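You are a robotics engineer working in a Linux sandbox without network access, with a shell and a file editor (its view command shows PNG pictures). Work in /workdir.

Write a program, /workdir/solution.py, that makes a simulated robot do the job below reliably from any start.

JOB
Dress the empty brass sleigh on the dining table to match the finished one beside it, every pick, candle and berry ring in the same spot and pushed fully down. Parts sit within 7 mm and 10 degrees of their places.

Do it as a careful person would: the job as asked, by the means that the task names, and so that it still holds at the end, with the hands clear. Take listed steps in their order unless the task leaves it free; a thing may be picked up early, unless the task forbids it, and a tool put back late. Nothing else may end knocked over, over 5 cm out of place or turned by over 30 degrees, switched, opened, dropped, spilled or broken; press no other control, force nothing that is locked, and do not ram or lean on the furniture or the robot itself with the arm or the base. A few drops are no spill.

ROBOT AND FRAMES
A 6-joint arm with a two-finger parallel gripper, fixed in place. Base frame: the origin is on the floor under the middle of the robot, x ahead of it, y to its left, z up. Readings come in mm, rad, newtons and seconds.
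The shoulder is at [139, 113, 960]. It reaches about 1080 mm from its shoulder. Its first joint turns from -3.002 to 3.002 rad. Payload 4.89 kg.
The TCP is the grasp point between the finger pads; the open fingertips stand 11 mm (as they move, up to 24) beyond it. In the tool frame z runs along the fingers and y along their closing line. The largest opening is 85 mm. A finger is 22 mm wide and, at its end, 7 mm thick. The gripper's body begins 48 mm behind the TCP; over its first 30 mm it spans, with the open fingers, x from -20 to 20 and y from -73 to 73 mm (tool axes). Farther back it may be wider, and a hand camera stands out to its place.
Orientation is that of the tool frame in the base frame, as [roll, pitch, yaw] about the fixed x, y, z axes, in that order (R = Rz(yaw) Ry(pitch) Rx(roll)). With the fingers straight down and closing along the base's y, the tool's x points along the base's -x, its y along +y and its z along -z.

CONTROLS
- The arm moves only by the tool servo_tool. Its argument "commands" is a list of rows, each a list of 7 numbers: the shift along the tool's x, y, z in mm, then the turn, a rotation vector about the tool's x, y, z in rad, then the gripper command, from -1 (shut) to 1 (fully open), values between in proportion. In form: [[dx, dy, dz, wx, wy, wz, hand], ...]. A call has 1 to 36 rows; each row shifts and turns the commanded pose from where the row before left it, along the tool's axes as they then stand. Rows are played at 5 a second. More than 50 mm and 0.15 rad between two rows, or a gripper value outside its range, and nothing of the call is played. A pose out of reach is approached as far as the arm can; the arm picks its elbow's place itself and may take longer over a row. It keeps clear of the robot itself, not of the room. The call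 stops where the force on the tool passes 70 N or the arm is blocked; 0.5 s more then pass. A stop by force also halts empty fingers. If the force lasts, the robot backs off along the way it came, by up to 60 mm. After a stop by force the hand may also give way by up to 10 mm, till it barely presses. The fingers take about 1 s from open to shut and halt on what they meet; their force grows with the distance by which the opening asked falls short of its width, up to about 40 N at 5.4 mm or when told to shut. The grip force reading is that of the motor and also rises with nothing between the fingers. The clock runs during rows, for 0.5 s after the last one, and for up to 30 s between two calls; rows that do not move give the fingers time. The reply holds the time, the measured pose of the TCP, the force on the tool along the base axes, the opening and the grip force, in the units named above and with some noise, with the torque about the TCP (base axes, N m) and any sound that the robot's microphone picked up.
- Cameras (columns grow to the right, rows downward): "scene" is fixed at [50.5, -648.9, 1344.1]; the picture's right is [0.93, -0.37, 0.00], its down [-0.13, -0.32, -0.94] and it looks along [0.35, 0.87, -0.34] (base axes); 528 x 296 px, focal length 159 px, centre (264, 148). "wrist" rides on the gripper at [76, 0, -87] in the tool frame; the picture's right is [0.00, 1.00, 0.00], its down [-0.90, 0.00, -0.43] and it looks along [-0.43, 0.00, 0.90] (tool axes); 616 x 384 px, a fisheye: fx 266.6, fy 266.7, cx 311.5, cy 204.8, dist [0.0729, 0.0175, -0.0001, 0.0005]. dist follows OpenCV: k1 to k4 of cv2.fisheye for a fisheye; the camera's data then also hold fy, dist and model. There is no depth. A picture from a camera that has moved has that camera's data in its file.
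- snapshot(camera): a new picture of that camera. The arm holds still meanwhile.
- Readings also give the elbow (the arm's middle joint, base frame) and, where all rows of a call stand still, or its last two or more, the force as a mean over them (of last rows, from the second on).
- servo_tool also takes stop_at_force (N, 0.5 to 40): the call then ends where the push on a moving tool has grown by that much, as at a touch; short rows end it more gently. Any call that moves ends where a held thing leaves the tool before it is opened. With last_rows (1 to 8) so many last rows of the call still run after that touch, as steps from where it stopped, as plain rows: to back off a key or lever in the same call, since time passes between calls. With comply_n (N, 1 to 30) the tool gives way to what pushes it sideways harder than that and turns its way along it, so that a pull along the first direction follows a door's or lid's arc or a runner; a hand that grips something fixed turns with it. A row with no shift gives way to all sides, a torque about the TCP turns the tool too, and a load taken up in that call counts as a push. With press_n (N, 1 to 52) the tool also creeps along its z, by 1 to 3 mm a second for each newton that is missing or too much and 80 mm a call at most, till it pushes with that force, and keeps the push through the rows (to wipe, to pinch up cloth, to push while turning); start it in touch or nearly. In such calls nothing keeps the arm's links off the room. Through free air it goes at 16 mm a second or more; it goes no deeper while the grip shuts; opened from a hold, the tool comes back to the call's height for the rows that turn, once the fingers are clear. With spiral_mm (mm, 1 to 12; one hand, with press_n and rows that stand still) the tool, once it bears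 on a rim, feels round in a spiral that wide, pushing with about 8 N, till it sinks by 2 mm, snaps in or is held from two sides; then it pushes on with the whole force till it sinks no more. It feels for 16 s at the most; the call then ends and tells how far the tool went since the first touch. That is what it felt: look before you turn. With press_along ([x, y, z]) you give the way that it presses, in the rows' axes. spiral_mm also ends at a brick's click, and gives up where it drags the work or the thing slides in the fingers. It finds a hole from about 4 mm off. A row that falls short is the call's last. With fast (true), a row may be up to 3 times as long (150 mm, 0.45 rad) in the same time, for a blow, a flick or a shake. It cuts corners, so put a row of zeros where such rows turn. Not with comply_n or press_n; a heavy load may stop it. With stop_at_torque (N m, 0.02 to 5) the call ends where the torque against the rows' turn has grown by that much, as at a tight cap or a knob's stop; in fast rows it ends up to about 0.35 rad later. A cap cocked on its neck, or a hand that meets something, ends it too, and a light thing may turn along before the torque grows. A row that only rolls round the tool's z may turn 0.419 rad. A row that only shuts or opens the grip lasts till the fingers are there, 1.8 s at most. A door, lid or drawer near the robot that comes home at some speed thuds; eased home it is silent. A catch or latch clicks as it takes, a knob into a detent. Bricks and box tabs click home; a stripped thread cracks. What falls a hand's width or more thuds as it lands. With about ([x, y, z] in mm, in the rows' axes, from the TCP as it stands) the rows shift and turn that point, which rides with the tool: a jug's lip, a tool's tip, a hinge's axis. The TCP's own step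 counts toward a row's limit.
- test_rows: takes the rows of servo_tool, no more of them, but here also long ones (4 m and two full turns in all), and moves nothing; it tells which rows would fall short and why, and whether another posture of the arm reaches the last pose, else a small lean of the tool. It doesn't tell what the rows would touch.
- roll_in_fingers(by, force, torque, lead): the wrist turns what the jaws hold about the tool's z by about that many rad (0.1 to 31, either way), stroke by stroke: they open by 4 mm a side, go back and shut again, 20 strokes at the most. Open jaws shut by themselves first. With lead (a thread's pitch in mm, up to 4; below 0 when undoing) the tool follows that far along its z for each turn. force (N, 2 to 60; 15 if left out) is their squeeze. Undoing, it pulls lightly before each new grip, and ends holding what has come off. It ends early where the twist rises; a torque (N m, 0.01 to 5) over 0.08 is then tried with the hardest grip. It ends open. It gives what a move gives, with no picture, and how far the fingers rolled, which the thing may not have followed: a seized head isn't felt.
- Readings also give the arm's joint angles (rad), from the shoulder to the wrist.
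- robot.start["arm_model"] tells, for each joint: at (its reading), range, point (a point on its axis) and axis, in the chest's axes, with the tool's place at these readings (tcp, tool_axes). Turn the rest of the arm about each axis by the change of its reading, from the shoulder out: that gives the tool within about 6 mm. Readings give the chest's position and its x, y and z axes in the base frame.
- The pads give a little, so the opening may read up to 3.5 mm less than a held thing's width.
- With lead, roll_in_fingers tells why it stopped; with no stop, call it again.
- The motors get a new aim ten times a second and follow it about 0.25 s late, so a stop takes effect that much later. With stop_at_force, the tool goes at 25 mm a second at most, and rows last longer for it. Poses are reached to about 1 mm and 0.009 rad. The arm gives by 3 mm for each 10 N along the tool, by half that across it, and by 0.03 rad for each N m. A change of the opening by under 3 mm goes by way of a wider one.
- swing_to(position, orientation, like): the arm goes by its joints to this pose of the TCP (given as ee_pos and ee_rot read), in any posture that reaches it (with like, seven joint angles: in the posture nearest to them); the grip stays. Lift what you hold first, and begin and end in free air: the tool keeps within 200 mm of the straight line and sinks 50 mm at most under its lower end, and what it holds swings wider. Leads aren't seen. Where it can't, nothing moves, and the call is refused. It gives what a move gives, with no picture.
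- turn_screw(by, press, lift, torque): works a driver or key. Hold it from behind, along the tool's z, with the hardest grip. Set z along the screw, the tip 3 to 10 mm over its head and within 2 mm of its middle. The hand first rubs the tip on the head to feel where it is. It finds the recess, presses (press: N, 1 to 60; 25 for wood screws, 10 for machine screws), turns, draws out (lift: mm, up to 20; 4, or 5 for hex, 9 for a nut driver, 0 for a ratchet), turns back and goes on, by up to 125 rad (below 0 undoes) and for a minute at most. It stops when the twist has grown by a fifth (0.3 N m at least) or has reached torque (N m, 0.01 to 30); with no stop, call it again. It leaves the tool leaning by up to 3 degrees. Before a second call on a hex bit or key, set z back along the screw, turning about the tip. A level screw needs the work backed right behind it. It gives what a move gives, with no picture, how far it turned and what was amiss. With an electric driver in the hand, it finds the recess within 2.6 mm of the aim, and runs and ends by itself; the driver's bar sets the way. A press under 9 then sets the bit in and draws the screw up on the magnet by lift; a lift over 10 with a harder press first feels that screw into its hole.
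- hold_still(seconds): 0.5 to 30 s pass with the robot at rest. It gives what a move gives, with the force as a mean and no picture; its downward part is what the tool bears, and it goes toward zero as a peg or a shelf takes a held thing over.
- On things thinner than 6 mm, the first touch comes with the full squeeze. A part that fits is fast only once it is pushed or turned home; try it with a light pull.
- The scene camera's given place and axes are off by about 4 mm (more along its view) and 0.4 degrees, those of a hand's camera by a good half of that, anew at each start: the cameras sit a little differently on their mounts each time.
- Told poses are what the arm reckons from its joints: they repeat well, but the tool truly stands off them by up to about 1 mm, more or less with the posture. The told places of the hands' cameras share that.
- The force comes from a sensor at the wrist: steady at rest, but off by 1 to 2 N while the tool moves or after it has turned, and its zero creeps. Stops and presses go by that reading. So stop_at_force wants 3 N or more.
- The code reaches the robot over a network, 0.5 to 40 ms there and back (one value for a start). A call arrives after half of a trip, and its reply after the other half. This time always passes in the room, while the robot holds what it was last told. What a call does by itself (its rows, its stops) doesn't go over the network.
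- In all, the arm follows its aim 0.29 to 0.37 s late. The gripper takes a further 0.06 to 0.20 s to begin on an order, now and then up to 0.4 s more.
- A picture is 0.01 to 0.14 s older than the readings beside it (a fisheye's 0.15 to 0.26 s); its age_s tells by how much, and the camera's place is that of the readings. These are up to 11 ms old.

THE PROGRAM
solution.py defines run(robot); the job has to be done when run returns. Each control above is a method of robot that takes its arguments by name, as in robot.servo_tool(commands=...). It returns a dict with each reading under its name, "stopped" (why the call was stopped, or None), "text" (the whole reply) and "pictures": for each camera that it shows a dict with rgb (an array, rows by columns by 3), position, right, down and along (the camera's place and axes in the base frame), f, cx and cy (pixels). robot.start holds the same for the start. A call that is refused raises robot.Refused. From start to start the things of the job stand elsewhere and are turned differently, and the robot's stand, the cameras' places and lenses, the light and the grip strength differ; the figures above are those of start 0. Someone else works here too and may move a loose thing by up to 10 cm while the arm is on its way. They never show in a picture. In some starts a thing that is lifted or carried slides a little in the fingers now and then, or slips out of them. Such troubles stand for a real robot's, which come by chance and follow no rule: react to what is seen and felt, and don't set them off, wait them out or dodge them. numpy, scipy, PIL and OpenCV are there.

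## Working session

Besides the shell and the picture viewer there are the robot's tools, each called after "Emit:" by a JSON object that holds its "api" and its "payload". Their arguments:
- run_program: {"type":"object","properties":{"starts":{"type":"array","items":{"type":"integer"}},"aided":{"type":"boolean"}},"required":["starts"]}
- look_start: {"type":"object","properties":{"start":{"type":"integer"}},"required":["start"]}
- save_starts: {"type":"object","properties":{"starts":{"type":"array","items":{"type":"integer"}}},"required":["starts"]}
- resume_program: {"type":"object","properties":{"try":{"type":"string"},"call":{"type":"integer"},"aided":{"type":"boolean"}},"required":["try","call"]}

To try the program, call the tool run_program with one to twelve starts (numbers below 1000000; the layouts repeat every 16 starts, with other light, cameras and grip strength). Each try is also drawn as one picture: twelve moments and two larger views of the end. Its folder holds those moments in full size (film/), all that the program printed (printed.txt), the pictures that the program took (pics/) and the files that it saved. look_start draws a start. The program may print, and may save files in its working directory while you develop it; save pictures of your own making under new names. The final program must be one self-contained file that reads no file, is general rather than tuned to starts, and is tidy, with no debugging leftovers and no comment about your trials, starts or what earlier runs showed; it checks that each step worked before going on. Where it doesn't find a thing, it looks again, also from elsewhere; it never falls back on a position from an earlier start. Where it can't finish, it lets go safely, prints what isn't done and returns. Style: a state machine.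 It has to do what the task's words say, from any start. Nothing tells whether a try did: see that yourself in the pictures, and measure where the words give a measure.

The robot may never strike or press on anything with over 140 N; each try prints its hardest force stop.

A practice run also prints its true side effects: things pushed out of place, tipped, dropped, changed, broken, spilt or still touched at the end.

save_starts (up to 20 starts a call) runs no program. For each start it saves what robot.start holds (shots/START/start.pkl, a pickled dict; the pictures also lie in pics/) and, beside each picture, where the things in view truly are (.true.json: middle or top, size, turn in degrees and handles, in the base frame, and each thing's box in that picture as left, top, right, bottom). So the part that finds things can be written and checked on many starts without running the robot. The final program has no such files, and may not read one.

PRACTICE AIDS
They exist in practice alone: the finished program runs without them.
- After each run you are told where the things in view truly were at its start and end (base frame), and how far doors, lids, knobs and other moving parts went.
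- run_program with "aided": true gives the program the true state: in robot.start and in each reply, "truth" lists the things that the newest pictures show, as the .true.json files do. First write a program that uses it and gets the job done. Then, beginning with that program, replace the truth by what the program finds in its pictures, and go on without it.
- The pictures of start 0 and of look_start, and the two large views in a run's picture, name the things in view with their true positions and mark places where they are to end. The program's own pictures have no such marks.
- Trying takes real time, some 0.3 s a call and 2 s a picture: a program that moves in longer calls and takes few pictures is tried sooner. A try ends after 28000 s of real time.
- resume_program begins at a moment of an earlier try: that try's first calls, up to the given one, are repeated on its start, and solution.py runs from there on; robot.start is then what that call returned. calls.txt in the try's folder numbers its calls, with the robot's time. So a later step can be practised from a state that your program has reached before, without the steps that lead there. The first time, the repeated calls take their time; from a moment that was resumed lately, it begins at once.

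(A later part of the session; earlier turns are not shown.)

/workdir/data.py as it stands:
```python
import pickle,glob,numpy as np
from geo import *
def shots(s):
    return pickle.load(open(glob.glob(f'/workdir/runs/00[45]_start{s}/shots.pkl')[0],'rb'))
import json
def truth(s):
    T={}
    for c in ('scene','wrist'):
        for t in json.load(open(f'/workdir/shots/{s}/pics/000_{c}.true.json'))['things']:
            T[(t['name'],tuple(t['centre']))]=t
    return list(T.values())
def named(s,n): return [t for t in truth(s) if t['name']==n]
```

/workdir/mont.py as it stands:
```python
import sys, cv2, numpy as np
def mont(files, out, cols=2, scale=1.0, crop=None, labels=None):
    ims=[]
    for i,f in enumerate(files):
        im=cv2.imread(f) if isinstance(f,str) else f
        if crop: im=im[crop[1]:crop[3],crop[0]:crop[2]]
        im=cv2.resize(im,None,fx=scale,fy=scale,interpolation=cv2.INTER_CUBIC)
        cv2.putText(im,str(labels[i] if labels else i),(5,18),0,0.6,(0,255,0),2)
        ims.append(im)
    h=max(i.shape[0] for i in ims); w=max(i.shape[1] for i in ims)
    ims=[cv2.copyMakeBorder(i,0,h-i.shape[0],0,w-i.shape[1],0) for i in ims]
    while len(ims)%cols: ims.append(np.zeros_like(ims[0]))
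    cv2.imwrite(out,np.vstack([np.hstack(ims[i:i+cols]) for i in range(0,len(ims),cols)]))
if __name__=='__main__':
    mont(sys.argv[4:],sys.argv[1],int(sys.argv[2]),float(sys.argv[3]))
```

```bash
cd /workdir && cat src/c_hand.py src/d_foam.py src/e_plan.py
```

```text
# ---------------------------------------------------------------- the arm

class Hand:
    """The gripper and its camera, moved along straight lines in the base frame."""

    def __init__(self, robot):
        self.robot = robot
        self.reply = robot.start
        self.command = 1.0
        self.calibration = None

    @property
    def position(self):
        return np.array(self.reply["ee_pos"], float)

    @property
    def rotation(self):
        return Rotation.from_euler("xyz", self.reply["ee_rot"]).as_matrix()

    @property
    def opening(self):
        return self.reply["opening"]

    @property
    def force(self):
        return np.array(self.reply.get("mean force") or self.reply["wrist_force"], float)

    def play(self, steps, **options):
        """Run steps of shift and turn; True unless something stopped them."""
        rows = [[*map(float, step), self.command] for step in steps]
        for first in range(0, len(rows), 36):
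            self.reply = self.robot.servo_tool(commands=rows[first:first + 36], **options)
            if self.reply["stopped"]:
                return False
        return True

    def move(self, position, rotation=None, pace=35.0, rest=0, **options):
        """Go to a pose at so many mm a row, then rest for some rows."""
        now, way = self.rotation, position - self.position
        swing = np.zeros(3) if rotation is None else Rotation.from_matrix(now.T @ rotation).as_rotvec()
        count = int(max(np.linalg.norm(way) / pace, np.linalg.norm(swing) / 0.12)) + 1
        steps = []
        for _ in range(count):
            steps.append([*(now.T @ way / count), *(swing / count)])
            now = now @ Rotation.from_rotvec(swing / count).as_matrix()
        return self.play(steps + [[0] * 6] * rest, **options)

    def grip(self, width):
        self.command = float(np.clip(width / 42.5 - 1, -1, 1))
        self.play([[0] * 6] * 3)

    def look(self):
        view = View(self.robot.snapshot(camera="wrist")["pictures"]["wrist"], self.opening)
        return view.calibrate(*self.calibration) if self.calibration else view


# ---------------------------------------------------------------- seeing against the foam

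def marks_on_foam(view, points, step):
    """+1 where something small and dark covers the foam, -1 on bare foam, 0 off it."""
    colour = view.sample(points)
    size = int(16 / step) | 1
    disc = cv2.getStructuringElement(cv2.MORPH_ELLIPSE, (size, size))
    ground = cv2.morphologyEx(cv2.GaussianBlur(colour, (0, 0), 1 / step), cv2.MORPH_CLOSE, disc) + 1
    white = np.percentile(view.rgb[..., 2], 99)
    foam = (ground[..., 2] > 0.35 * white) & (ground[..., 2] > 0.68 * ground[..., 0])
    return np.clip((0.68 - colour[..., 2] / ground[..., 2]) / 0.15, -1, 1) * foam


def match(marks, depth, band):
    """Score, up to 1, of a shape given as the depth of each point inside its outline."""
    kernel = (np.clip(2 * depth, -1, 1) * (abs(depth) < band)).astype(np.float32)
    return cv2.filter2D(marks, -1, kernel / abs(kernel).sum(), borderType=cv2.BORDER_CONSTANT)


def eyelet_scores(marks, step):
    radius = apart(patch(np.zeros(3), (9, 9), step), np.zeros(3))
    return match(marks, EYELET_RADIUS - radius, 3)


def find_eyelet(view, expected, within=8.0):
    """The middle of the eyelet near a place, or None."""
    step = 0.25
    points = patch(at(expected, FOAM), (within + 12, within + 12), step)
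    score = eyelet_scores(marks_on_foam(view, points, step), step)
    score[apart(points, expected) > within] = -1
    return points[peak(score)] if score.max() > 0.4 else None


def find_tip(view, expected, eyelet, within=12.0):
    """The point of a stem held over the foam at a known height, or None."""
    step = 0.25
    shadow = view.slide(expected, FOAM)
    sight = shadow - view.origin
    slope = -sight[2] / apart(shadow, view.origin)
    points = patch(shadow, (within + 14, within + 12), step, bearing(sight))
    marks = marks_on_foam(view, points, step)
    marks[apart(points, eyelet) < EYELET_RADIUS + 1] = 0
    cell = patch(np.zeros(3), (10, 7), step)
    scale = (view.origin[2] - FOAM) / (view.origin[2] - expected[2])
    depth = np.max([scale * min(STEM_RADIUS, 0.8 + 0.55 * h) - apart(cell, [scale * h / slope, 0])
                    for h in np.arange(0, 30, 0.5)], axis=0)
    score = match(marks, depth, 3)
    score[apart(points, shadow) > within] = -1
    return view.slide(points[peak(score)], expected[2]) if score.max() > 0.4 else None


@dataclass
class Frame:
    """The place and turn of a sleigh or a rack."""
    origin: np.ndarray
    yaw: float

    def place(self, local, z):
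        local = np.asarray(local, float)
        level = self.origin[:2] + local @ turn(self.yaw)[:2, :2].T
        return np.concatenate([level, np.broadcast_to(z, local.shape[:-1])[..., None]], axis=-1)

    def local(self, points):
        return (points - self.origin) @ turn(self.yaw)[:, :2]

    def covers(self, points, half):
        return np.all(abs(self.local(points)) < half, axis=-1)


def fit_layout(scores, points, step, layout, yaws):
    """The frame that puts a layout's spots on the best scores of their maps."""
    best = (-np.inf, None)
    for yaw in yaws:
        total = 0
        for score, (x, y) in zip(scores, layout @ turn(yaw)[:2, :2].T / step):
            total = total + cv2.warpAffine(score, np.float32([[1, 0, -y], [0, 1, -x]]), score.shape[::-1])
        if total.max() / len(layout) > best[0]:
            best = (total.max() / len(layout), Frame(points[peak(total)], yaw))
    return best


def find_sleigh(view, centre, half, holes, yaws):
    """The sleigh whose open holes show in a view, or None."""
    points = patch(at(centre, FOAM), half, 1.0)
    score = cv2.dilate(eyelet_scores(marks_on_foam(view, points, 1.0), 1.0), np.ones((3, 3)))
    quality, frame = fit_layout([score] * len(holes), points, 1.0, holes, yaws)
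    pairs = [(hole, find_eyelet(view, frame.place(hole, FOAM), 4)) for hole in holes]
    pairs = [pair for pair in pairs if pair[1] is not None]
    if quality < 0.4 or len(pairs) < max(3, 0.7 * len(holes)):
        return None
    local, seen = map(np.array, zip(*pairs))
    return fit_frame(local, seen, frame)


# ---------------------------------------------------------------- keeping clear
# Obstacles are upright columns (x, y, radius, top). What moves is a set of
# level discs (x, y, z, radius) in the tool frame.

def part_columns(kind, foot, spare=0):
    levels, radii = kind.slices()
    return [(*foot[:2], r + spare, foot[2] + h) for h, r in zip(levels, radii) if h >= levels[radii.argmax()]]


def sleigh_columns(frame):
    def rim(y):
        return 827 + (58 if y > 0 else 28) * max(0, (abs(y) - 90) / 88) ** 2

    def wall(y):
        return 825 + (rim(np.sign(y) * 178) - 825) * (abs(y) - 148) / 30

    columns = [(x, y, 4, rim(y)) for x in (-56, 56) for y in np.linspace(-178, 178, 36)]
    columns += [(x, s * y, 5, wall(s * y)) for x in np.linspace(-48, 48, 9)
                for s in (-1, 1) for y in (154, 162, 170, 178)]
    columns += [(0, y, 52, HOLE_MOUTH - 1) for y in np.linspace(-120, 120, 9)]
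    return [(*frame.place((x, y), 0)[:2], r, top) for x, y, r, top in columns]


def hand_discs(width):
    """The outside of the fingers, the palm and the camera at an opening."""
    y = width / 2
    z = np.sqrt(57.1 ** 2 - (y - 5.7) ** 2) - 77.5
    corners = np.array([(11, y, z + 45), (11, y + 7.5, z + 45), (11, y + 7.5, z + 37), (8, y + 13, z + 35),
                        (13.5, y + 31.5, z - 3), (19.5, y + 33, z - 12), (19.5, min(y + 40, 73), -75)])
    edge = np.concatenate([np.linspace(a, b, 2 + int(np.linalg.norm(b - a) / 9))
                           for a, b in zip(corners, corners[1:])])
    fingers = np.concatenate([edge * (sx, sy, 1) for sx in (-1, 0, 1) for sy in (-1, 1)])
    around = np.radians(np.arange(0, 360, 30))
    palm = [(rx * np.cos(a), ry * np.sin(a), depth) for a in around for rx, ry, depth in
            ((21, 42, -65), (26, 42, -85), (34, 41, -100), (39, 39, -112), (40, 40, -135), (45, 45, -160), (55, 55, -210))]
    camera = View.MOUNT + np.array(list(product((-18, 0, 18), (-18, 0, 18), (-25, 12))))
    points = np.unique(np.concatenate([fingers, palm, camera]), axis=0)
    return np.c_[points, np.zeros(len(points))]


def part_discs(kind, foot, axis):
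    levels, radii = kind.slices(12)
    return np.c_[foot + levels[:, None] * axis, radii]


def gaps(discs, position, rotation, columns):
    """Level and vertical gaps between every disc and every column."""
    points = position + discs[:, :3] @ rotation.T
    level = np.hypot(points[:, :1] - columns[:, 0], points[:, 1:2] - columns[:, 1])
    return level - discs[:, 3:] - columns[:, 2], points[:, 2:] - columns[:, 3]


def clearance(discs, position, rotation, columns):
    level, vertical = gaps(discs, position, rotation, columns)
    outside = np.hypot(np.maximum(level, 0), np.maximum(vertical, 0))
    return np.min(outside + np.minimum(np.maximum(level, vertical), 0))


def safe_height(discs, start, end, columns, margin):
    """The lowest TCP height for a level move between two poses."""
    swing = Rotation.from_matrix(start[1].T @ end[1]).as_rotvec()
    count = 2 + int((apart(start[0], end[0]) + 120 * np.linalg.norm(swing)) / (margin + 5))
    height = TABLE
    for share in np.linspace(0, 1, count):
        position = at(start[0] + share * (end[0] - start[0]), 0)
        rotation = start[1] @ Rotation.from_rotvec(share * swing).as_matrix()
        level, vertical = gaps(discs, position, rotation, columns[apart(columns, position) < 260])
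        height = max(height, margin - np.min(vertical[level < margin], initial=0))
    return height


def route(discs, start, end, columns, cruise=TABLE):
    """Poses that lead over all columns: out of a tight place, across, and into the next."""
    def drawn_back(pose, by):
        return pose[0] - by * turn(bearing(pose[0]))[:, 0], pose[1]

    floor = min(start[0][2], end[0][2])
    for out, into in sorted(product((0, 70, 140), repeat=2), key=sum):
        stops = [start, drawn_back(start, out), drawn_back(end, into), end]
        poses = []
        for a, b, margin, lowest, used in zip(stops, stops[1:], (5, 14, 5), (floor, cruise, floor), (out, True, into)):
            if used:
                z = max(safe_height(discs, a, b, columns, margin), floor, lowest)
                poses += [(at(a[0], z), a[1]), (at(b[0], z), b[1])]
        if all(in_reach(*pose, spare=4) for pose in poses):
            return poses + [end]
    return None
```

```bash
cd /workdir && cat src/f_parts.py
```

```text
# ---------------------------------------------------------------- seeing the parts

def seen_share(views, colour, points):
    """The share of the views, among those not hidden by the hand, in which points have a colour."""
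    both = sum(view.sample(points, np.dstack([view.colours[colour], view.colours["free"]])) for view in views)
    return both[..., 0] / np.maximum(both[..., 1], 1)


def standing_scores(views, kind, feet, step, hidden):
    """How much it looks as if a part stood on each point of a level grid."""
    levels, radii = kind.slices(2, seen=True)
    shown = np.flatnonzero((feet[0, 0, 2] + levels > hidden) & (radii > 3))
    total = 0
    for i in shown[(np.array([0.15, 0.5, 0.85]) * len(shown)).astype(int)]:
        share = seen_share(views, kind.colour, feet + levels[i] * UP)
        radius = apart(patch(np.zeros(3), (radii[i] + 9,) * 2, step), np.zeros(3))
        inside, around = radius < 0.9 * radii[i], abs(radius - radii[i] - 6) < 3
        total = total + cv2.filter2D(share, -1, np.float32(inside / inside.sum() - around / around.sum()))
    return total / 3


def silhouette(view, kind, foot, axis, hidden):
    """The depth in pixels of each pixel inside a part's outline, on a window, and that window's corner."""
    levels, radii = kind.slices(8, seen=True)
    centres = foot + levels[:, None] * axis
    across = np.linalg.svd(axis[None])[2][1:]
    around = np.linspace(0, 2 * np.pi, 20, endpoint=False)
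    circle = np.c_[np.cos(around), np.sin(around)] @ across
    rims = centres[:, None] + radii[:, None, None] * circle
    rims[..., 2] = np.maximum(rims[..., 2], hidden)
    pixels = view.project(rims)
    corner = pixels.min(axis=(0, 1)).astype(int) - 12
    mask = np.zeros((pixels.max(axis=(0, 1)).astype(int) + 13 - corner)[::-1], np.uint8)
    fine = ((pixels - corner) * 16).astype(np.int32)
    for pair in zip(fine, fine[1:]):
        cv2.fillConvexPoly(mask, cv2.convexHull(np.concatenate(pair)), 1, shift=4)
    inside, outside = (cv2.distanceTransform(m, cv2.DIST_L2, 5) for m in (mask, 1 - mask))
    return inside - outside - mask, corner


def outline_scores(view, kind, feet, hidden, axis):
    """How well a part's outline fits a view, up to 1, for a small grid of feet; and how much of it shows."""
    levels, radii = kind.slices(seen=True)
    foot, middle = feet.mean(axis=(0, 1)), np.average(levels, weights=radii) * axis
    depth, corner = silhouette(view, kind, foot, axis, hidden)
    slides = view.project(feet + middle) - view.project(foot + middle)
    reach = int(abs(slides).max()) + 2
    size = (depth.shape[1] + 2 * reach, depth.shape[0] + 2 * reach)
    colour, free = (cv2.warpAffine(view.colours[name], np.c_[np.eye(2), reach - corner], size)
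                    for name in (kind.colour, "free"))
    band = min(11, 1 + 4 * view.focal[0] / np.linalg.norm(foot + middle - view.origin))
    shares = []
    for zone in (np.clip(0.5 - depth, 0, 1) * (depth > -band), np.clip(depth + 0.5, 0, 1)):
        zone = np.float32(zone / zone.sum())
        shown = cv2.matchTemplate(free, zone, cv2.TM_CCORR)
        shares.append(cv2.matchTemplate(colour, zone, cv2.TM_CCORR) / np.maximum(shown, 0.3))
    score = cv2.remap(shares[1] - shares[0], np.float32(slides + reach), None, cv2.INTER_LINEAR)
    return score, shown[reach, reach]


def sight_part(views, kind, foot, within, hidden, axis=UP):
    """The best fit of a part near a place: its score and its foot."""
    feet = patch(foot, (within, within), 0.5)
    scores, shown = zip(*(outline_scores(view, kind, feet, hidden, axis) for view in views))
    score = np.tensordot(shown, scores, 1) / max(sum(shown), 0.5)
    return float(score.max()), feet[peak(score)]


def fit_frame(local, seen, frame):
    """Shift and turn a frame till its local points lie on the seen ones."""
    def misses(q):
        return np.r_[(Frame(q[:2], q[2]).place(local, 0) - seen)[:, :2].ravel(), 0.3 * (q[2] - frame.yaw)]

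    fit = least_squares(misses, [*frame.origin[:2], frame.yaw], loss="soft_l1").x
    return Frame(at(fit, frame.origin[2]), fit[2])


def share_out(views, places, levels):
    """Which part of the kit stands at each place, as a Part and a score.

    levels gives, for each kind that may occur, the height of its foot and
    the height below which it is hidden.
    """
    sights = {(i, kind): sight_part(views, kind, at(place, foot), 6, hidden)
              for i, place in enumerate(places) for kind, (foot, hidden) in levels.items()}
    kit = [kind for kind in levels for _ in range(kind.count)]
    rows, columns = linear_sum_assignment([[-sights[i, kind][0] for kind in kit] for i in range(len(places))])
    return [(Part(kit[j], sights[i, kit[j]][1]), sights[i, kit[j]][0]) for i, j in zip(rows, columns)]


def find_racks(views, sleigh):
    """The block and the rail, each as a frame and its slots."""
    step = 3.0
    feet = patch(at(sleigh.origin + (-80, 130, 0), RACK_FLOOR), (240, 480), step)
    score = np.max([standing_scores(views, kind, feet, step, RACK_TOP) for kind in ORDER if kind is not RING], axis=0)
    racks = []
    for slots in (BLOCK, RAIL):
        _, frame = fit_layout([score] * len(slots), feet, step, slots, np.arange(-30, 30.1, 1.5))
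        racks.append((frame, slots))
        for slot in frame.place(slots, 0):
            score[apart(feet, slot) < 30] = 0
    return racks


def find_model(views, sleigh):
    """The finished sleigh, by the parts that stand in it; its back is not yet told from its front."""
    step = 2.0
    feet = patch(at(sleigh.origin + (-30, -430, 0), 0), (200, 300), step)
    score = np.max([standing_scores(views, kind, feet + kind.seat * UP, step, FOAM)
                    for kind in ORDER if kind not in (CUP, RING)], axis=0)
    return fit_layout([score] * len(HOLES), feet, step, HOLES, np.arange(-30, 30.1, 1.0))[1]


def face_right_way(views, frame):
    """The frame, turned half round if the taller end wall is not at its back."""
    wall = np.array(list(product(np.arange(-45, 46, 5), (170, 172, 174, 176))), float).reshape(-1, 4, 2)
    heights = 825 + 2 * (wall[..., 1] - 148)
    back, front = (seen_share(views, "gold", frame.place(sign * wall, heights)).mean() for sign in (1, -1))
    return frame if back > front else Frame(frame.origin, frame.yaw + 180)


def find_rings(views, sleighs):
    """The rings that lie on the table, the surest first."""
    step = 2.0
    feet = patch(at(sleighs[0].origin + (-80, -130, 0), TABLE), (260, 520), step)
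    score = standing_scores(views, RING, feet, step, TABLE)
    for sleigh in sleighs:
        score[sleigh.covers(feet, (55, 170))] = 0
    found = []
    while score.max() > 0.15 and len(found) < 5:
        foot = feet[peak(score)]
        score[apart(feet, foot) < 30] = 0
        found.append(sight_part(views, RING, foot, 6, TABLE))
    find_rings.scores = [s for s, _ in found]
    return [foot for score, foot in sorted(found, key=lambda f: -f[0]) if score > 0.25]


def card_columns(views, model):
    """Columns that cover the white card in front of the finished sleigh."""
    points = patch(at(model.origin + (-170, 0, 0), TABLE + 20), (100, 220), 10)
    white = cv2.blur(seen_share(views, "silver", points), (2, 2)) > 0.6
    return [(x, y, 16, TABLE + 48) for x, y, _ in points[white]]


def find_again(views, frame, parts, holes=()):
    """A sleigh or rack that may have been moved, by the parts in it and its open holes."""
    step = 2.0
    feet = patch(at(frame.origin, 0), (220, 300), step)
    maps = {(p.kind, p.foot[2], p.hidden): None for p in parts}
    maps = {key: standing_scores(views, key[0], feet + key[1] * UP, step, key[2]) for key in maps}
    scores = [maps[p.kind, p.foot[2], p.hidden] for p in parts]
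    if len(holes):
        fine = patch(at(frame.origin, FOAM), (220, 300), 1.0)
        eyelets = np.mean([eyelet_scores(marks_on_foam(view, fine, 1.0), 1.0) for view in views], axis=0)
        scores += [cv2.dilate(eyelets, np.ones((3, 3)))[::2, ::2]] * len(holes)
    layout = np.array([frame.local(p.foot) for p in parts] + list(holes))
    stays = np.mean([score[apart(feet, frame.place(spot, 0)) < 6].max() for score, spot in zip(scores, layout)])
    quality, moved = fit_layout(scores, feet, step, layout, frame.yaw + np.arange(-30, 30.1, 1.0))
    return moved if quality > stays + 0.1 else frame
```

```bash
cd /workdir && cat src/j_job.py
```

```text
# ---------------------------------------------------------------- the job

# Where the foot is set down, try by try, along the line of sight and across it.
FEELERS = np.array([(x, y, 0) for x, y in (
    (0, 0), (-1.2, 0), (1.2, 0), (0, 1.2), (0, -1.2), (-2.4, 0), (2.4, 0), (-1.2, 1.2), (-1.2, -1.2),
    (1.2, 1.2), (1.2, -1.2), (0, 0), (-3.6, 0), (3.6, 0))])
ATTEMPTS = 5


class Stuck(Exception):
    """The present step cannot be done."""


class Job:
    """A state machine: each state is a method that returns the next one."""

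    def __init__(self, robot):
        self.hand = Hand(robot)
        self.sleigh = self.model = None
        self.racks, self.card, self.parts = [], [], []
        self.plan = []  # pairs of kind and hole, in the order of work
        self.attempts = Counter()
        self.part = self.hole = None
        self.held = None  # the held part's foot and axis in the tool frame
        self.pick_yaw = self.place_yaw = self.tilt = None
        self.picked_at = self.target = None
        self.tries = 0
        self.lean = np.array([-0.7, 0.0, 0.0])  # how far off the seen hole the foot goes in best

    def run(self):
        state = self.survey
        while state:
            try:
                state = state()
            except Stuck as reason:
                print(f"Trouble: {reason}.")
                state = self.give_up if state not in (self.give_up, self.survey, self.finish) else None

    # What is where.

    def undone(self):
        return [(kind, hole) for kind, hole in self.plan
                if not any(p.kind is kind and p.hole == hole for p in self.parts)]

    def open_holes(self):
        return [i for i in range(len(HOLES)) if all(p.hole != i for p in self.parts)]

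    def shift_sleigh(self, frame):
        self.sleigh = frame
        for part in self.parts:
            if part.hole is not None:
                part.foot = frame.place(HOLES[part.hole], part.kind.seat)

    def track_sleigh(self, view):
        """Follow small shifts of the sleigh by the open holes near the hand; gives those that show."""
        near = [i for i in self.open_holes() if apart(HOLES[i], HOLES[self.hole]) < 110]
        seen = {i: find_eyelet(view, self.sleigh.place(HOLES[i], FOAM)) for i in near}
        seen = {i: point for i, point in seen.items() if point is not None}
        if seen:
            self.shift_sleigh(fit_frame(HOLES[list(seen)], np.array(list(seen.values())), self.sleigh))
        print('track', len(near), len(seen), self.sleigh.origin, self.sleigh.yaw)
        return seen if 2 * len(seen) >= len(near) else None

    def obstacles(self, without=None):
        columns = sleigh_columns(self.sleigh) + sleigh_columns(self.model) + self.card
        for kind, hole in self.plan:
            columns += part_columns(kind, self.model.place(HOLES[hole], kind.seat), spare=4)
        for frame, slots in self.racks:
            columns += [(*frame.place(slot, 0)[:2], 36, RACK_TOP) for slot in slots]
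        for part in self.parts:
            if part is not without:
                columns += part_columns(part.kind, part.foot)
        return np.array(columns)

    def foot(self):
        return self.hand.position + self.hand.rotation @ self.held[0]

    def holding(self):
        return abs(self.hand.opening - self.part.kind.width) < 9

    # Getting about.

    def travel(self, position, rotation, cruise=TABLE):
        """Take the hand, and what it holds, clear over everything to a pose; True if it gets there."""
        hand = self.hand
        discs = hand_discs(hand.opening)
        if self.held:
            discs = np.vstack([discs, part_discs(self.part.kind, *self.held)])
        columns = self.obstacles(self.part if self.held else None)
        poses = route(discs, (hand.position, hand.rotation), (position, rotation), columns, cruise)
        if poses is None:
            raise Stuck("there is no clear way within reach")
        for pose in poses[:-1]:
            if np.linalg.norm(pose[0] - hand.position) > 2 and not hand.move(*pose):
                return False
        if hand.position[2] > position[2] + 5:
            return hand.move(position, rotation, pace=5, rest=2, stop_at_force=6)
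        return hand.move(position, rotation, rest=2)

    def look_from(self, place, yaw, tilt):
        self.hand.move(np.array(place, float), attitude(yaw, tilt), rest=2)
        return self.hand.look()

    def look_round(self, frame, stations):
        """Views from stations given as x and y from a frame's middle, height, yaw and tilt."""
        return [self.look_from(at(frame.origin + (x, y, 0), z), yaw, tilt) for x, y, z, yaw, tilt in stations]

    def rise(self):
        """Take the empty hand up and back from the work, and open it."""
        self.travel(np.array([640, np.clip(self.hand.position[1], -550, -50), 1080]), attitude(0, 15), cruise=1000)
        self.hand.grip(85)

    def room(self, foot, lift, width, yaws, tilt):
        """How well the hand fits round the part at a place, for each yaw."""
        tcp, discs = foot + self.part.kind.grip * UP, hand_discs(width)
        columns = self.obstacles(self.part)
        columns = columns[(apart(columns, foot) > 1) & (apart(columns, foot) < 260)]
        rooms = []
        for yaw in yaws:
            rotation = attitude(yaw, tilt)
            # Chairs stand to the left, so the wrist stays to the right of what is there.
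            usable = in_reach(tcp + lift * UP, rotation) and (tcp[1] < 0 or yaw > 10)
            rooms.append(min(clearance(discs, tcp, rotation, columns), 6) if usable else -np.inf)
        return np.array(rooms)

    def choose_approach(self):
        """Set the tilt, and the yaws for taking and for setting the part; gives the room for taking it."""
        part, kind = self.part, self.part.kind
        seat = self.sleigh.place(HOLES[self.hole], kind.seat)
        swings = np.arange(-70.0, 71.0, 5.0) if kind is not REINDEER else np.zeros(1)
        place = swings + (self.sleigh.yaw + 90) % 180 - 90
        pick = swings + ((part.yaw + 45) % 90 - 45 if kind.facing else bearing(part.foot - seat + (600, 0, 0)))
        best, choice = -np.inf, None
        for tilt in (30, 35, 40, 45):
            room = self.room(part.foot, 50, kind.width + 16, pick, tilt)
            take = room - abs(swings) / 30
            put = self.room(seat, kind.mouth - kind.seat + 25, kind.width + 6, place, tilt) - abs(swings) / 30
            if kind.facing:
                take = put = (take + put) / 2
            score = take.max() + put.max() - tilt / 5
            if score > best:
                best, choice = score, (tilt, pick[take.argmax()], place[put.argmax()], room[take.argmax()])
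                print('approach', kind.name, self.hole, np.array(choice), take.max(), put.max())
        if choice is None:
            raise Stuck(f"the {kind.name} or its place is out of reach")
        self.tilt, self.pick_yaw, self.place_yaw, room = choice
        return room

    def take(self, check=False):
        """Go down round the part from above it and close on it; True if it is held."""
        hand, part = self.hand, self.part
        tcp = part.foot + part.kind.grip * UP
        hand.move(at(tcp, hand.position[2]))
        there = hand.move(tcp, pace=5, rest=1, stop_at_force=6)
        if there and check:
            score, foot = sight_part([hand.look()], part.kind, part.foot, 8, part.hidden)
            there = score > 0.2 and abs((foot - part.foot) @ hand.rotation[:, 1]) < 6
        if there:
            hand.grip(0)
            if self.holding():
                self.picked_at = hand.position, hand.rotation
                self.held = hand.rotation.T @ (at(hand.position, part.foot[2]) - hand.position), hand.rotation.T @ UP
                return True
        self.let_go(16)
        return False

    def let_go(self, spare):
        """Open by so much more than the part is wide, and rise clear of it."""
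        hand = self.hand
        hand.grip(self.part.kind.width + spare)
        self.held = None
        hand.move(hand.position + 30 * UP, pace=8, rest=1)

    def hover_height(self):
        """The height at which the foot shows clear of what it is to enter."""
        kind = self.part.kind
        eye = attitude(0, self.tilt) @ (View.MOUNT - self.held[0])
        return kind.mouth + (2 + 9.5 * eye[2] / -eye[0] if kind.mouth == HOLE_MOUTH else 9)

    def lacking_turn(self):
        return (self.sleigh.yaw - self.part.yaw + 180) % 360 - 180 if self.part.kind.facing else 0

    # The states.

    def survey(self):
        """Find both sleighs, the racks and the rings, and read the pattern off the finished sleigh."""
        hand = self.hand
        hand.grip(85)
        hand.move(at(hand.position, 1150))
        hand.move(np.array([600, -100, 1150]), attitude(0, 10))
        wide = [self.look_from((640, y, 1080), 0, 15) for y in (-50, -300, -550)]
        hand.calibration = camera_shift(wide), table_colour(wide)
        for view in wide:
            view.calibrate(*hand.calibration)
        sleigh = find_sleigh(wide[1], (850, -270), (260, 330), HOLES, np.arange(-25, 25.1))
        if sleigh is None:
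            raise Stuck("the empty sleigh is not to be seen")
        self.sleigh, model = face_right_way(wide, sleigh), find_model(wide[1:], sleigh)
        self.racks = find_racks(wide, sleigh)
        of_model = self.look_round(model, ((-130, 0, 1000, 0, 15), (-200, 20, 940, 0, 30), (-160, 120, 980, -20, 30)))
        of_racks = self.look_round(self.racks[1][0], ((0, -70, 980, 0, 15), (0, 70, 980, 0, 20)))
        of_racks += self.look_round(self.racks[0][0], ((-30, -100, 1010, 20, 20), (-20, -20, 1010, 20, 15)))
        views = wide + of_model + of_racks
        hand.calibration = camera_shift(views), hand.calibration[1]
        for view in views:
            view.calibrate(*hand.calibration)
        self.model = face_right_way(wide[1:] + of_model, model)
        self.card = card_columns(wide[1:] + of_model, self.model)
        levels = {k: (k.seat, 857 if k is TAPER else FOAM) for k in ORDER if k not in (CUP, RING)}
        pattern = share_out(wide[2:] + of_model, self.model.place(HOLES, 0), levels)
        for hole, (part, _) in enumerate(pattern):
            self.plan += [(kind, hole) for kind in ((CUP, TAPER, RING) if part.kind is TAPER else (part.kind,))]
        far_side = np.sign(turn(self.sleigh.yaw)[0, 0])
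        self.plan.sort(key=lambda step: (-far_side * HOLES[step[1], 0], ORDER.index(step[0])))
        stock = share_out(wide[:2] + of_racks, np.concatenate([f.place(s, 0) for f, s in self.racks]),
                          {k: (RACK_FLOOR, RACK_TOP) for k in ORDER if k is not RING})
        for rack, found in enumerate((stock[:len(BLOCK)], stock[len(BLOCK):])):
            frame, slots = self.racks[rack]
            frame = fit_frame(slots, np.array([p.foot for p, _ in found]), frame)
            self.racks[rack] = frame, slots
            self.parts += [Part(p.kind, p.foot, frame.yaw, rack) for p, _ in found]
            print('rack', frame.origin, frame.yaw, [(p.kind.name, round(s, 2)) for p, s in found])
        print('pattern', [(p.kind.name, round(s, 2)) for p, s in pattern])
        rings = find_rings(wide[1:] + of_model + of_racks[:1], [self.sleigh, self.model])
        print('rings', rings, find_rings.scores)
        self.parts += [Part(RING, foot) for foot in rings[:RING.count]]
        return self.choose

    def choose(self):
        """Take up the first step that is not done, not given up and has its support in place."""
        undone = self.undone()
        for kind, hole in undone:
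            support = {TAPER: CUP, RING: TAPER}.get(kind)
            if self.attempts[kind, hole] < ATTEMPTS and (support, hole) not in undone:
                self.attempts[kind, hole] += 1
                free = [p for p in self.parts if p.kind is kind and p.hole is None]
                if not free:
                    return self.search
                self.part, self.hole = min(free, key=lambda p: p.foot[0] + p.foot[1]), hole
                return self.locate
        return self.finish

    def search(self):
        """Look over the table again for whatever has been moved."""
        self.rise()
        x = self.sleigh.origin[0] - 190 + np.random.uniform(-20, 20)
        views = [self.look_from((x, self.sleigh.origin[1] + y, 1050), 0, 15) for y in (200, 50, -100, -230, -360)]
        placed = [p for p in self.parts if p.hole is not None and p.kind is not RING]
        self.shift_sleigh(find_again(views[:4], self.sleigh, placed, HOLES[self.open_holes()]))
        for rack, (frame, slots) in enumerate(self.racks):
            parts = [p for p in self.parts if p.rack == rack]
            if parts:
                moved = find_again(views[:4], frame, parts)
                print('rack again', frame, moved)
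                self.racks[rack] = moved, slots
                for part in parts:
                    part.foot = moved.place(frame.local(part.foot), part.foot[2])
                    part.yaw += moved.yaw - frame.yaw
        self.parts = [p for p in self.parts if p.kind is not RING or p.hole is not None]
        rings = find_rings(views[1:], [self.sleigh, self.model])
        print('rings', rings, find_rings.scores, self.sleigh)
        self.parts += [Part(RING, foot) for foot in rings[:sum(kind is RING for kind, _ in self.undone())]]
        return self.choose

    def locate(self):
        """Hover over the part and see exactly where it is."""
        hand, part = self.hand, self.part
        for _ in range(3):
            if self.choose_approach() < 2 and part.kind is RING:
                return self.fetch
            if not self.travel(part.foot + (part.kind.grip + 45) * UP, attitude(self.pick_yaw, self.tilt)):
                break
            hand.grip(part.kind.width + 16)
            score, foot = sight_part([hand.look()], part.kind, part.foot, 12, part.hidden)
            print('sight', part.kind.name, score, part.foot, foot)
            if score < 0.2:
                break
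            moved, part.foot = apart(foot, part.foot), foot
            if moved < 8:
                return self.twist if abs(self.lacking_turn()) > 60 else self.grasp
        return self.search

    def fetch(self):
        """Lift a ring out of a tight spot with a steeper hand and lay it down in the open."""
        hand, ring = self.hand, self.part
        yaws = np.arange(-110.0, 111.0, 5.0)
        rooms = {tilt: self.room(ring.foot, 130, RING.width + 14, yaws, tilt) - abs(yaws) / 60
                 for tilt in (30, 20, 15, 10, 5)}
        tilt = max(rooms, key=lambda t: rooms[t].max())
        yaw = yaws[rooms[tilt].argmax()]
        rail_end = self.racks[1][0].place(RAIL[-1], TABLE)
        spots = patch(rail_end + (20, -160, 0), (30, 90), 10).reshape(-1, 3)
        columns = self.obstacles(ring)
        spot = max(spots, key=lambda s: np.min(apart(columns, s) - columns[:, 2]))
        turned = yaws[np.argmax(self.room(spot, 50, RING.width + 14, yaws, tilt) - abs(yaws) / 60)]
        print('fetch', ring.foot, tilt, yaw, rooms[tilt].max(), spot, turned)
        self.rise()
        hand.grip(RING.width + 14)
        if not (self.travel(ring.foot + (RING.grip + 20) * UP, attitude(yaw, tilt)) and self.take()):
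            return self.search
        self.travel(spot + (RING.grip + 15) * UP, attitude(turned, tilt))
        if not self.holding():
            return self.dropped
        hand.move(hand.position - 17 * UP, pace=4, stop_at_force=4)
        ring.foot = at(self.foot(), TABLE)
        self.let_go(14)
        return self.choose

    def twist(self):
        """Give the part a quarter turn in its slot, toward facing as the sleigh does."""
        hand, part = self.hand, self.part
        stroke = np.sign(self.lacking_turn()) * 90
        first = (part.yaw + 45 + stroke / 2) % 90 - 45 - stroke / 2
        if not (self.travel(part.foot + (part.kind.grip + 45) * UP, attitude(first, 0)) and self.take()):
            return self.search
        hand.move(hand.position, attitude(first + stroke, 0), rest=1)
        part.yaw += stroke
        self.let_go(16)
        return self.locate

    def grasp(self):
        hand = self.hand
        if not self.take(check=True):
            return self.search
        if not hand.move(hand.position + 32 * UP, pace=8) or not self.holding():
            return self.dropped
        return self.carry

    def carry(self):
        rotation = attitude(self.place_yaw, self.tilt)
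        above = self.sleigh.place(HOLES[self.hole], self.hover_height() + 14)
        self.travel(above - rotation @ self.held[0], rotation)
        if not self.holding():
            return self.dropped
        self.tries = 0
        return self.put_back if self.track_sleigh(self.hand.look()) is None else self.align

    def align(self):
        """Hover just over the hole, and see where the foot truly is."""
        hand, kind = self.hand, self.part.kind
        target = self.sleigh.place(HOLES[self.hole], self.hover_height())
        for _ in range(4):
            if not hand.move(hand.position + target - self.foot(), pace=5, rest=2, stop_at_force=5):
                self.feel_foot()
                hand.move(hand.position + (target[2] - self.foot()[2]) * UP, pace=5, rest=2)
            view = hand.look()
            if not self.holding():
                return self.dropped
            holes = self.track_sleigh(view) or {}
            target = at(holes.get(self.hole, self.sleigh.place(HOLES[self.hole], 0)), target[2])
            seen = foot = view.tcp + view.rotation @ self.held[0]
            if kind is TAPER:
                seen = sight_part([view], TAPER_END, foot, 10, TABLE)[1]
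            elif kind is not RING:
                seen = find_tip(view, foot, target)
            print('align', kind.name, 'target', target, 'exp', foot, 'seen', seen)
            if seen is not None:
                self.held = view.rotation.T @ (seen - view.tcp), self.held[1]
                if apart(seen, target) < 2.5:
                    break
        self.target = target + turn(self.place_yaw) @ (self.lean + FEELERS[self.tries])
        return self.insert

    def feel_foot(self):
        """The foot bears on the rim of its hole, which tells how far it is from the fingers."""
        lift = self.part.kind.mouth - self.foot()[2]
        if lift < 1:
            self.held = self.held[0] + self.hand.rotation.T @ UP * lift, self.held[1]

    def insert(self):
        hand, kind = self.hand, self.part.kind
        if hand.move(hand.position + at(self.target, kind.mouth + 1.5) - self.foot(), pace=4, stop_at_force=5):
            hand.move(hand.position + (kind.seat - 4 - self.foot()[2]) * UP, pace=4, rest=2, stop_at_force=5)
        if not self.holding():
            return self.dropped
        print('insert', kind.name, 'short', self.foot()[2] - kind.seat, 'off', self.foot()[:2] - self.target[:2], self.lean)
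        if self.foot()[2] < kind.mouth - (6 if kind is not RING else 20):
            if kind.mouth == HOLE_MOUTH:
                self.lean = np.clip(self.lean + FEELERS[self.tries] / 2, -2, 1)
            return self.release
        self.tries += 1
        if self.tries == len(FEELERS):
            return self.put_back
        self.feel_foot()
        hand.move(hand.position + (self.hover_height() - self.foot()[2]) * UP, pace=8)
        return self.align

    def release(self):
        """Push the part fully down, let go, and see that it stands there."""
        hand, part = self.hand, self.part
        short = self.foot()[2] - part.kind.seat
        if short > 2:
            hand.move(hand.position - (short + 4) * UP, pace=3, rest=1, stop_at_force=10)
        hand.move(hand.position - 3 * UP, rest=3)
        print('pressed', part.kind.name, self.foot()[2] - part.kind.seat, hand.force)
        self.let_go(6)
        part.rack, part.hole = None, self.hole
        self.shift_sleigh(self.sleigh)
        score, foot = sight_part([hand.look()], part.kind, part.foot, 10, part.hidden)
        print('stands', score, apart(foot, part.foot))
        return self.choose

    def put_back(self):
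        """Return the held part to where it was taken."""
        hand = self.hand
        position, rotation = self.picked_at
        self.travel(position + 32 * UP, rotation)
        hand.move(position, pace=4, stop_at_force=5)
        self.let_go(16)
        return self.search

    def dropped(self):
        raise Stuck("dropped")

    def give_up(self):
        return self.put_back if self.held else self.choose

    def finish(self):
        self.rise()
        self.hand.look()
        print("undone", [(k.name, h) for k, h in self.undone()])
        return None
```

```bash
cd /workdir && cat x3.py dev.py lib.py sh.py; ls runs | tail -30
```

```text
class Abort(Exception): pass
class Dev(Job):
    def dropped(s):
        note('DROPPED',s.part.kind.name); h=s.hand; h.look(); s.held=None; s.rise()
        for y in (-50,-300,-550): s.look_from((660,y,1060),0,15); note(h.robot.truth)
        raise Abort('dropped')
    def search(s):
        note('SEARCH'); s.events.append('search:'+s.part.kind.name); return Job.search(s)
    def fetch(s):
        s.events.append('fetch'); return Job.fetch(s)
    def give_up(s):
        s.events.append('give_up'); return Job.give_up(s)
def run(robot):
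    r=Logged(robot); j=Dev(r); j.events=[]
    try: j.run(); builtins.print('done',[(k.name,h) for k,h in j.undone()],j.events)
    except Exception as e:
        import traceback; note(traceback.format_exc()); builtins.print('FAILED',repr(e),j.part and j.part.kind.name,len(j.undone()),j.events)
    r.save()


# ======== development overlay
import pickle, sys, builtins
LOG = open('log.txt', 'w')
def note(*a): builtins.print(*[np.round(x, 2).tolist() if isinstance(x, np.ndarray) else round(x, 2) if isinstance(x, float) else x for x in a], file=LOG, flush=True)
print = note
class Logged:
    SKIP = ('t','ee_pos','ee_rot','wrist_force','wrist_torque','opening','grip_force','joint angles','elbow','chest position','chest axes',"joints allow a turn about the tool's z of")
    def __init__(s, robot):
        s.robot = robot; s.start = robot.start; s.Refused = robot.Refused; s.shots = []; s.n = 0; s.truth = robot.start.get('truth'); s.last = robot.start
    def who(s):
        f = sys._getframe(2); names = []
        while f and f.f_code.co_name != 'run':
            if f.f_code.co_name not in ('play', 'move', 'look', '<listcomp>', 'call'): names.append(f.f_code.co_name)
            f = f.f_back
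        return '<'.join(names[:2])
    def __getattr__(s, name):
        def call(**k):
            r = getattr(s.robot, name)(**k); s.n += 1
            if name == 'test_rows': note('  #', s.n, r['text']); return r
            extra = [l for l in r['text'].split('\n') if l.split(':')[0] not in s.SKIP]
            note('  #', s.n, s.who(), 't', r['t'], r['ee_pos'], r['ee_rot'], 'F', r['wrist_force'], 'T', r['wrist_torque'], 'w', r['opening'], r['grip_force'], r['stopped'] or '', extra or ''); s.last = r
            return r
        return call
    def snapshot(s, camera):
        r = s.robot.snapshot(camera=camera); s.n += 1; d = dict(r['pictures'][camera]); s.truth = r.get('truth')
        d.update(tag=s.who(), truth=s.truth, opening=s.last['opening'], call=s.n); note('  pic', len(s.shots), d['tag']); s.shots.append(d)
        return r
    def things(s, name): return [t for t in s.truth if t['name'] == name]
    def save(s): pickle.dump(s.shots, open('shots.pkl', 'wb'))
import glob,pickle,json,os
for f in sorted(glob.glob('/workdir/src/*.py')): exec(compile(open(f).read(),f,'exec'))
from data import shots,truth,named
from mont import mont
np.set_printoptions(precision=2,suppress=True,linewidth=200)
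NAMES={'candle cup':CUP,'short taper':TAPER,'berry ring':RING,'berry spike':SPIKE,'snowy fir pick':FIR,'reindeer pick':REINDEER,'cone pick':CONE,'ball pick':BLUE_BALL,'poinsettia pick':POINSETTIA}
def tparts(T):
    P=[]
    for t in T:
        if t['name'] in NAMES:
            f=np.array([*t['centre'][:2],t['foot_top_z'][0]],float)
            if t['name']=='reindeer pick': f[:2]-=2*turn(t['yaw'])[:2,0]
            if abs(f[2]-RACK_FLOOR)<2: f[2]=RACK_FLOOR
            P.append(Part(NAMES[t['name']],f,t['yaw']+90))
    B=[p for p in P if p.kind is BLUE_BALL]
    if len(B)==2: min(B,key=lambda p:p.foot[1]).kind=GOLD_BALL
    return P
def views(S,cal=None):
    V=[View(d,d['opening']) for d in S]; W=[v for v in V if v.opening>83][:cal or 99]
    sh=camera_shift(W); ref=table_colour(W[:3])
    return [v.calibrate(sh,ref) for v in V]
def paint(v):
    C=dict(gold=(0,200,255),blue=(255,0,0),brown=(255,0,255),grey=(120,120,120),white=(255,255,255),wreath=(0,255,0))
    im=sum(v.colours[k][...,None]*np.array(c) for k,c in C.items())+(1-v.colours['free'])[...,None]*(v.rgb[...,::-1]*[.5,.5,1]+[0,0,50])
    return np.clip(im,0,255).astype(np.uint8)[::-1,::-1].copy()
def load(run):
    S=pickle.load(open(f'/workdir/runs/{run}/shots.pkl','rb')); V=[View(d,d['opening']) for d in S]
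    W=[v for v,d in zip(V,S) if v.opening>83 and ('survey' in d['tag'] or 'look_' in d['tag'])][:10]
    cal=camera_shift(W),table_colour(W[:3])
    return S,V,cal
def outline(im,v,kind,foot,hidden,col,axis=UP):
    d,c=silhouette(v,kind,foot,axis,hidden); m=cv2.resize(d,None,fx=3,fy=3,interpolation=cv2.INTER_LINEAR)>-0.5
    cs,_=cv2.findContours(m.astype(np.uint8),cv2.RETR_LIST,cv2.CHAIN_APPROX_NONE); cv2.drawContours(im,cs,-1,col,1,offset=tuple(int(x) for x in c*3))
def big(v,colour=None):
    im=v.rgb[...,::-1] if colour is None else np.dstack([v.colours[colour]*255]*2+[np.maximum(v.colours[colour]*255,(1-v.colours['free'])*120)]).astype(np.uint8)
    return cv2.resize(np.ascontiguousarray(im),None,fx=3,fy=3,interpolation=cv2.INTER_LINEAR)
def cut(im,v,pt,h=(150,200)):
    u=(v.project(pt)*3).astype(int); im=cv2.copyMakeBorder(im,300,300,300,300,0); u+=300
    return im[u[1]-h[1]:u[1]+h[1],u[0]-h[0]:u[0]+h[0]][::-1,::-1].copy()
import sys,pickle
from mont import *
S=pickle.load(open(sys.argv[1]+'/shots.pkl','rb'))
idx=eval(sys.argv[2]); crop=eval(sys.argv[5]) if len(sys.argv)>5 else None
mont([S[i]['rgb'][::-1,::-1,::-1].copy() for i in idx],'v/a.png',int(sys.argv[3]),float(sys.argv[4]),crop=crop,labels=[f"{i} {S[i]['tag']}" for i in idx])
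005_start10
005_start11
005_start12
005_start13
005_start14
005_start15
005_start8
005_start9
006_start9
007_start9
008_start9
009_start9
010_start13
010_start9
011_start0
011_start1
011_start2
011_start3
011_start4
011_start5
011_start6
011_start7
012_start10
012_start11
012_start12
012_start13
012_start14
012_start3
012_start7
012_start8
```

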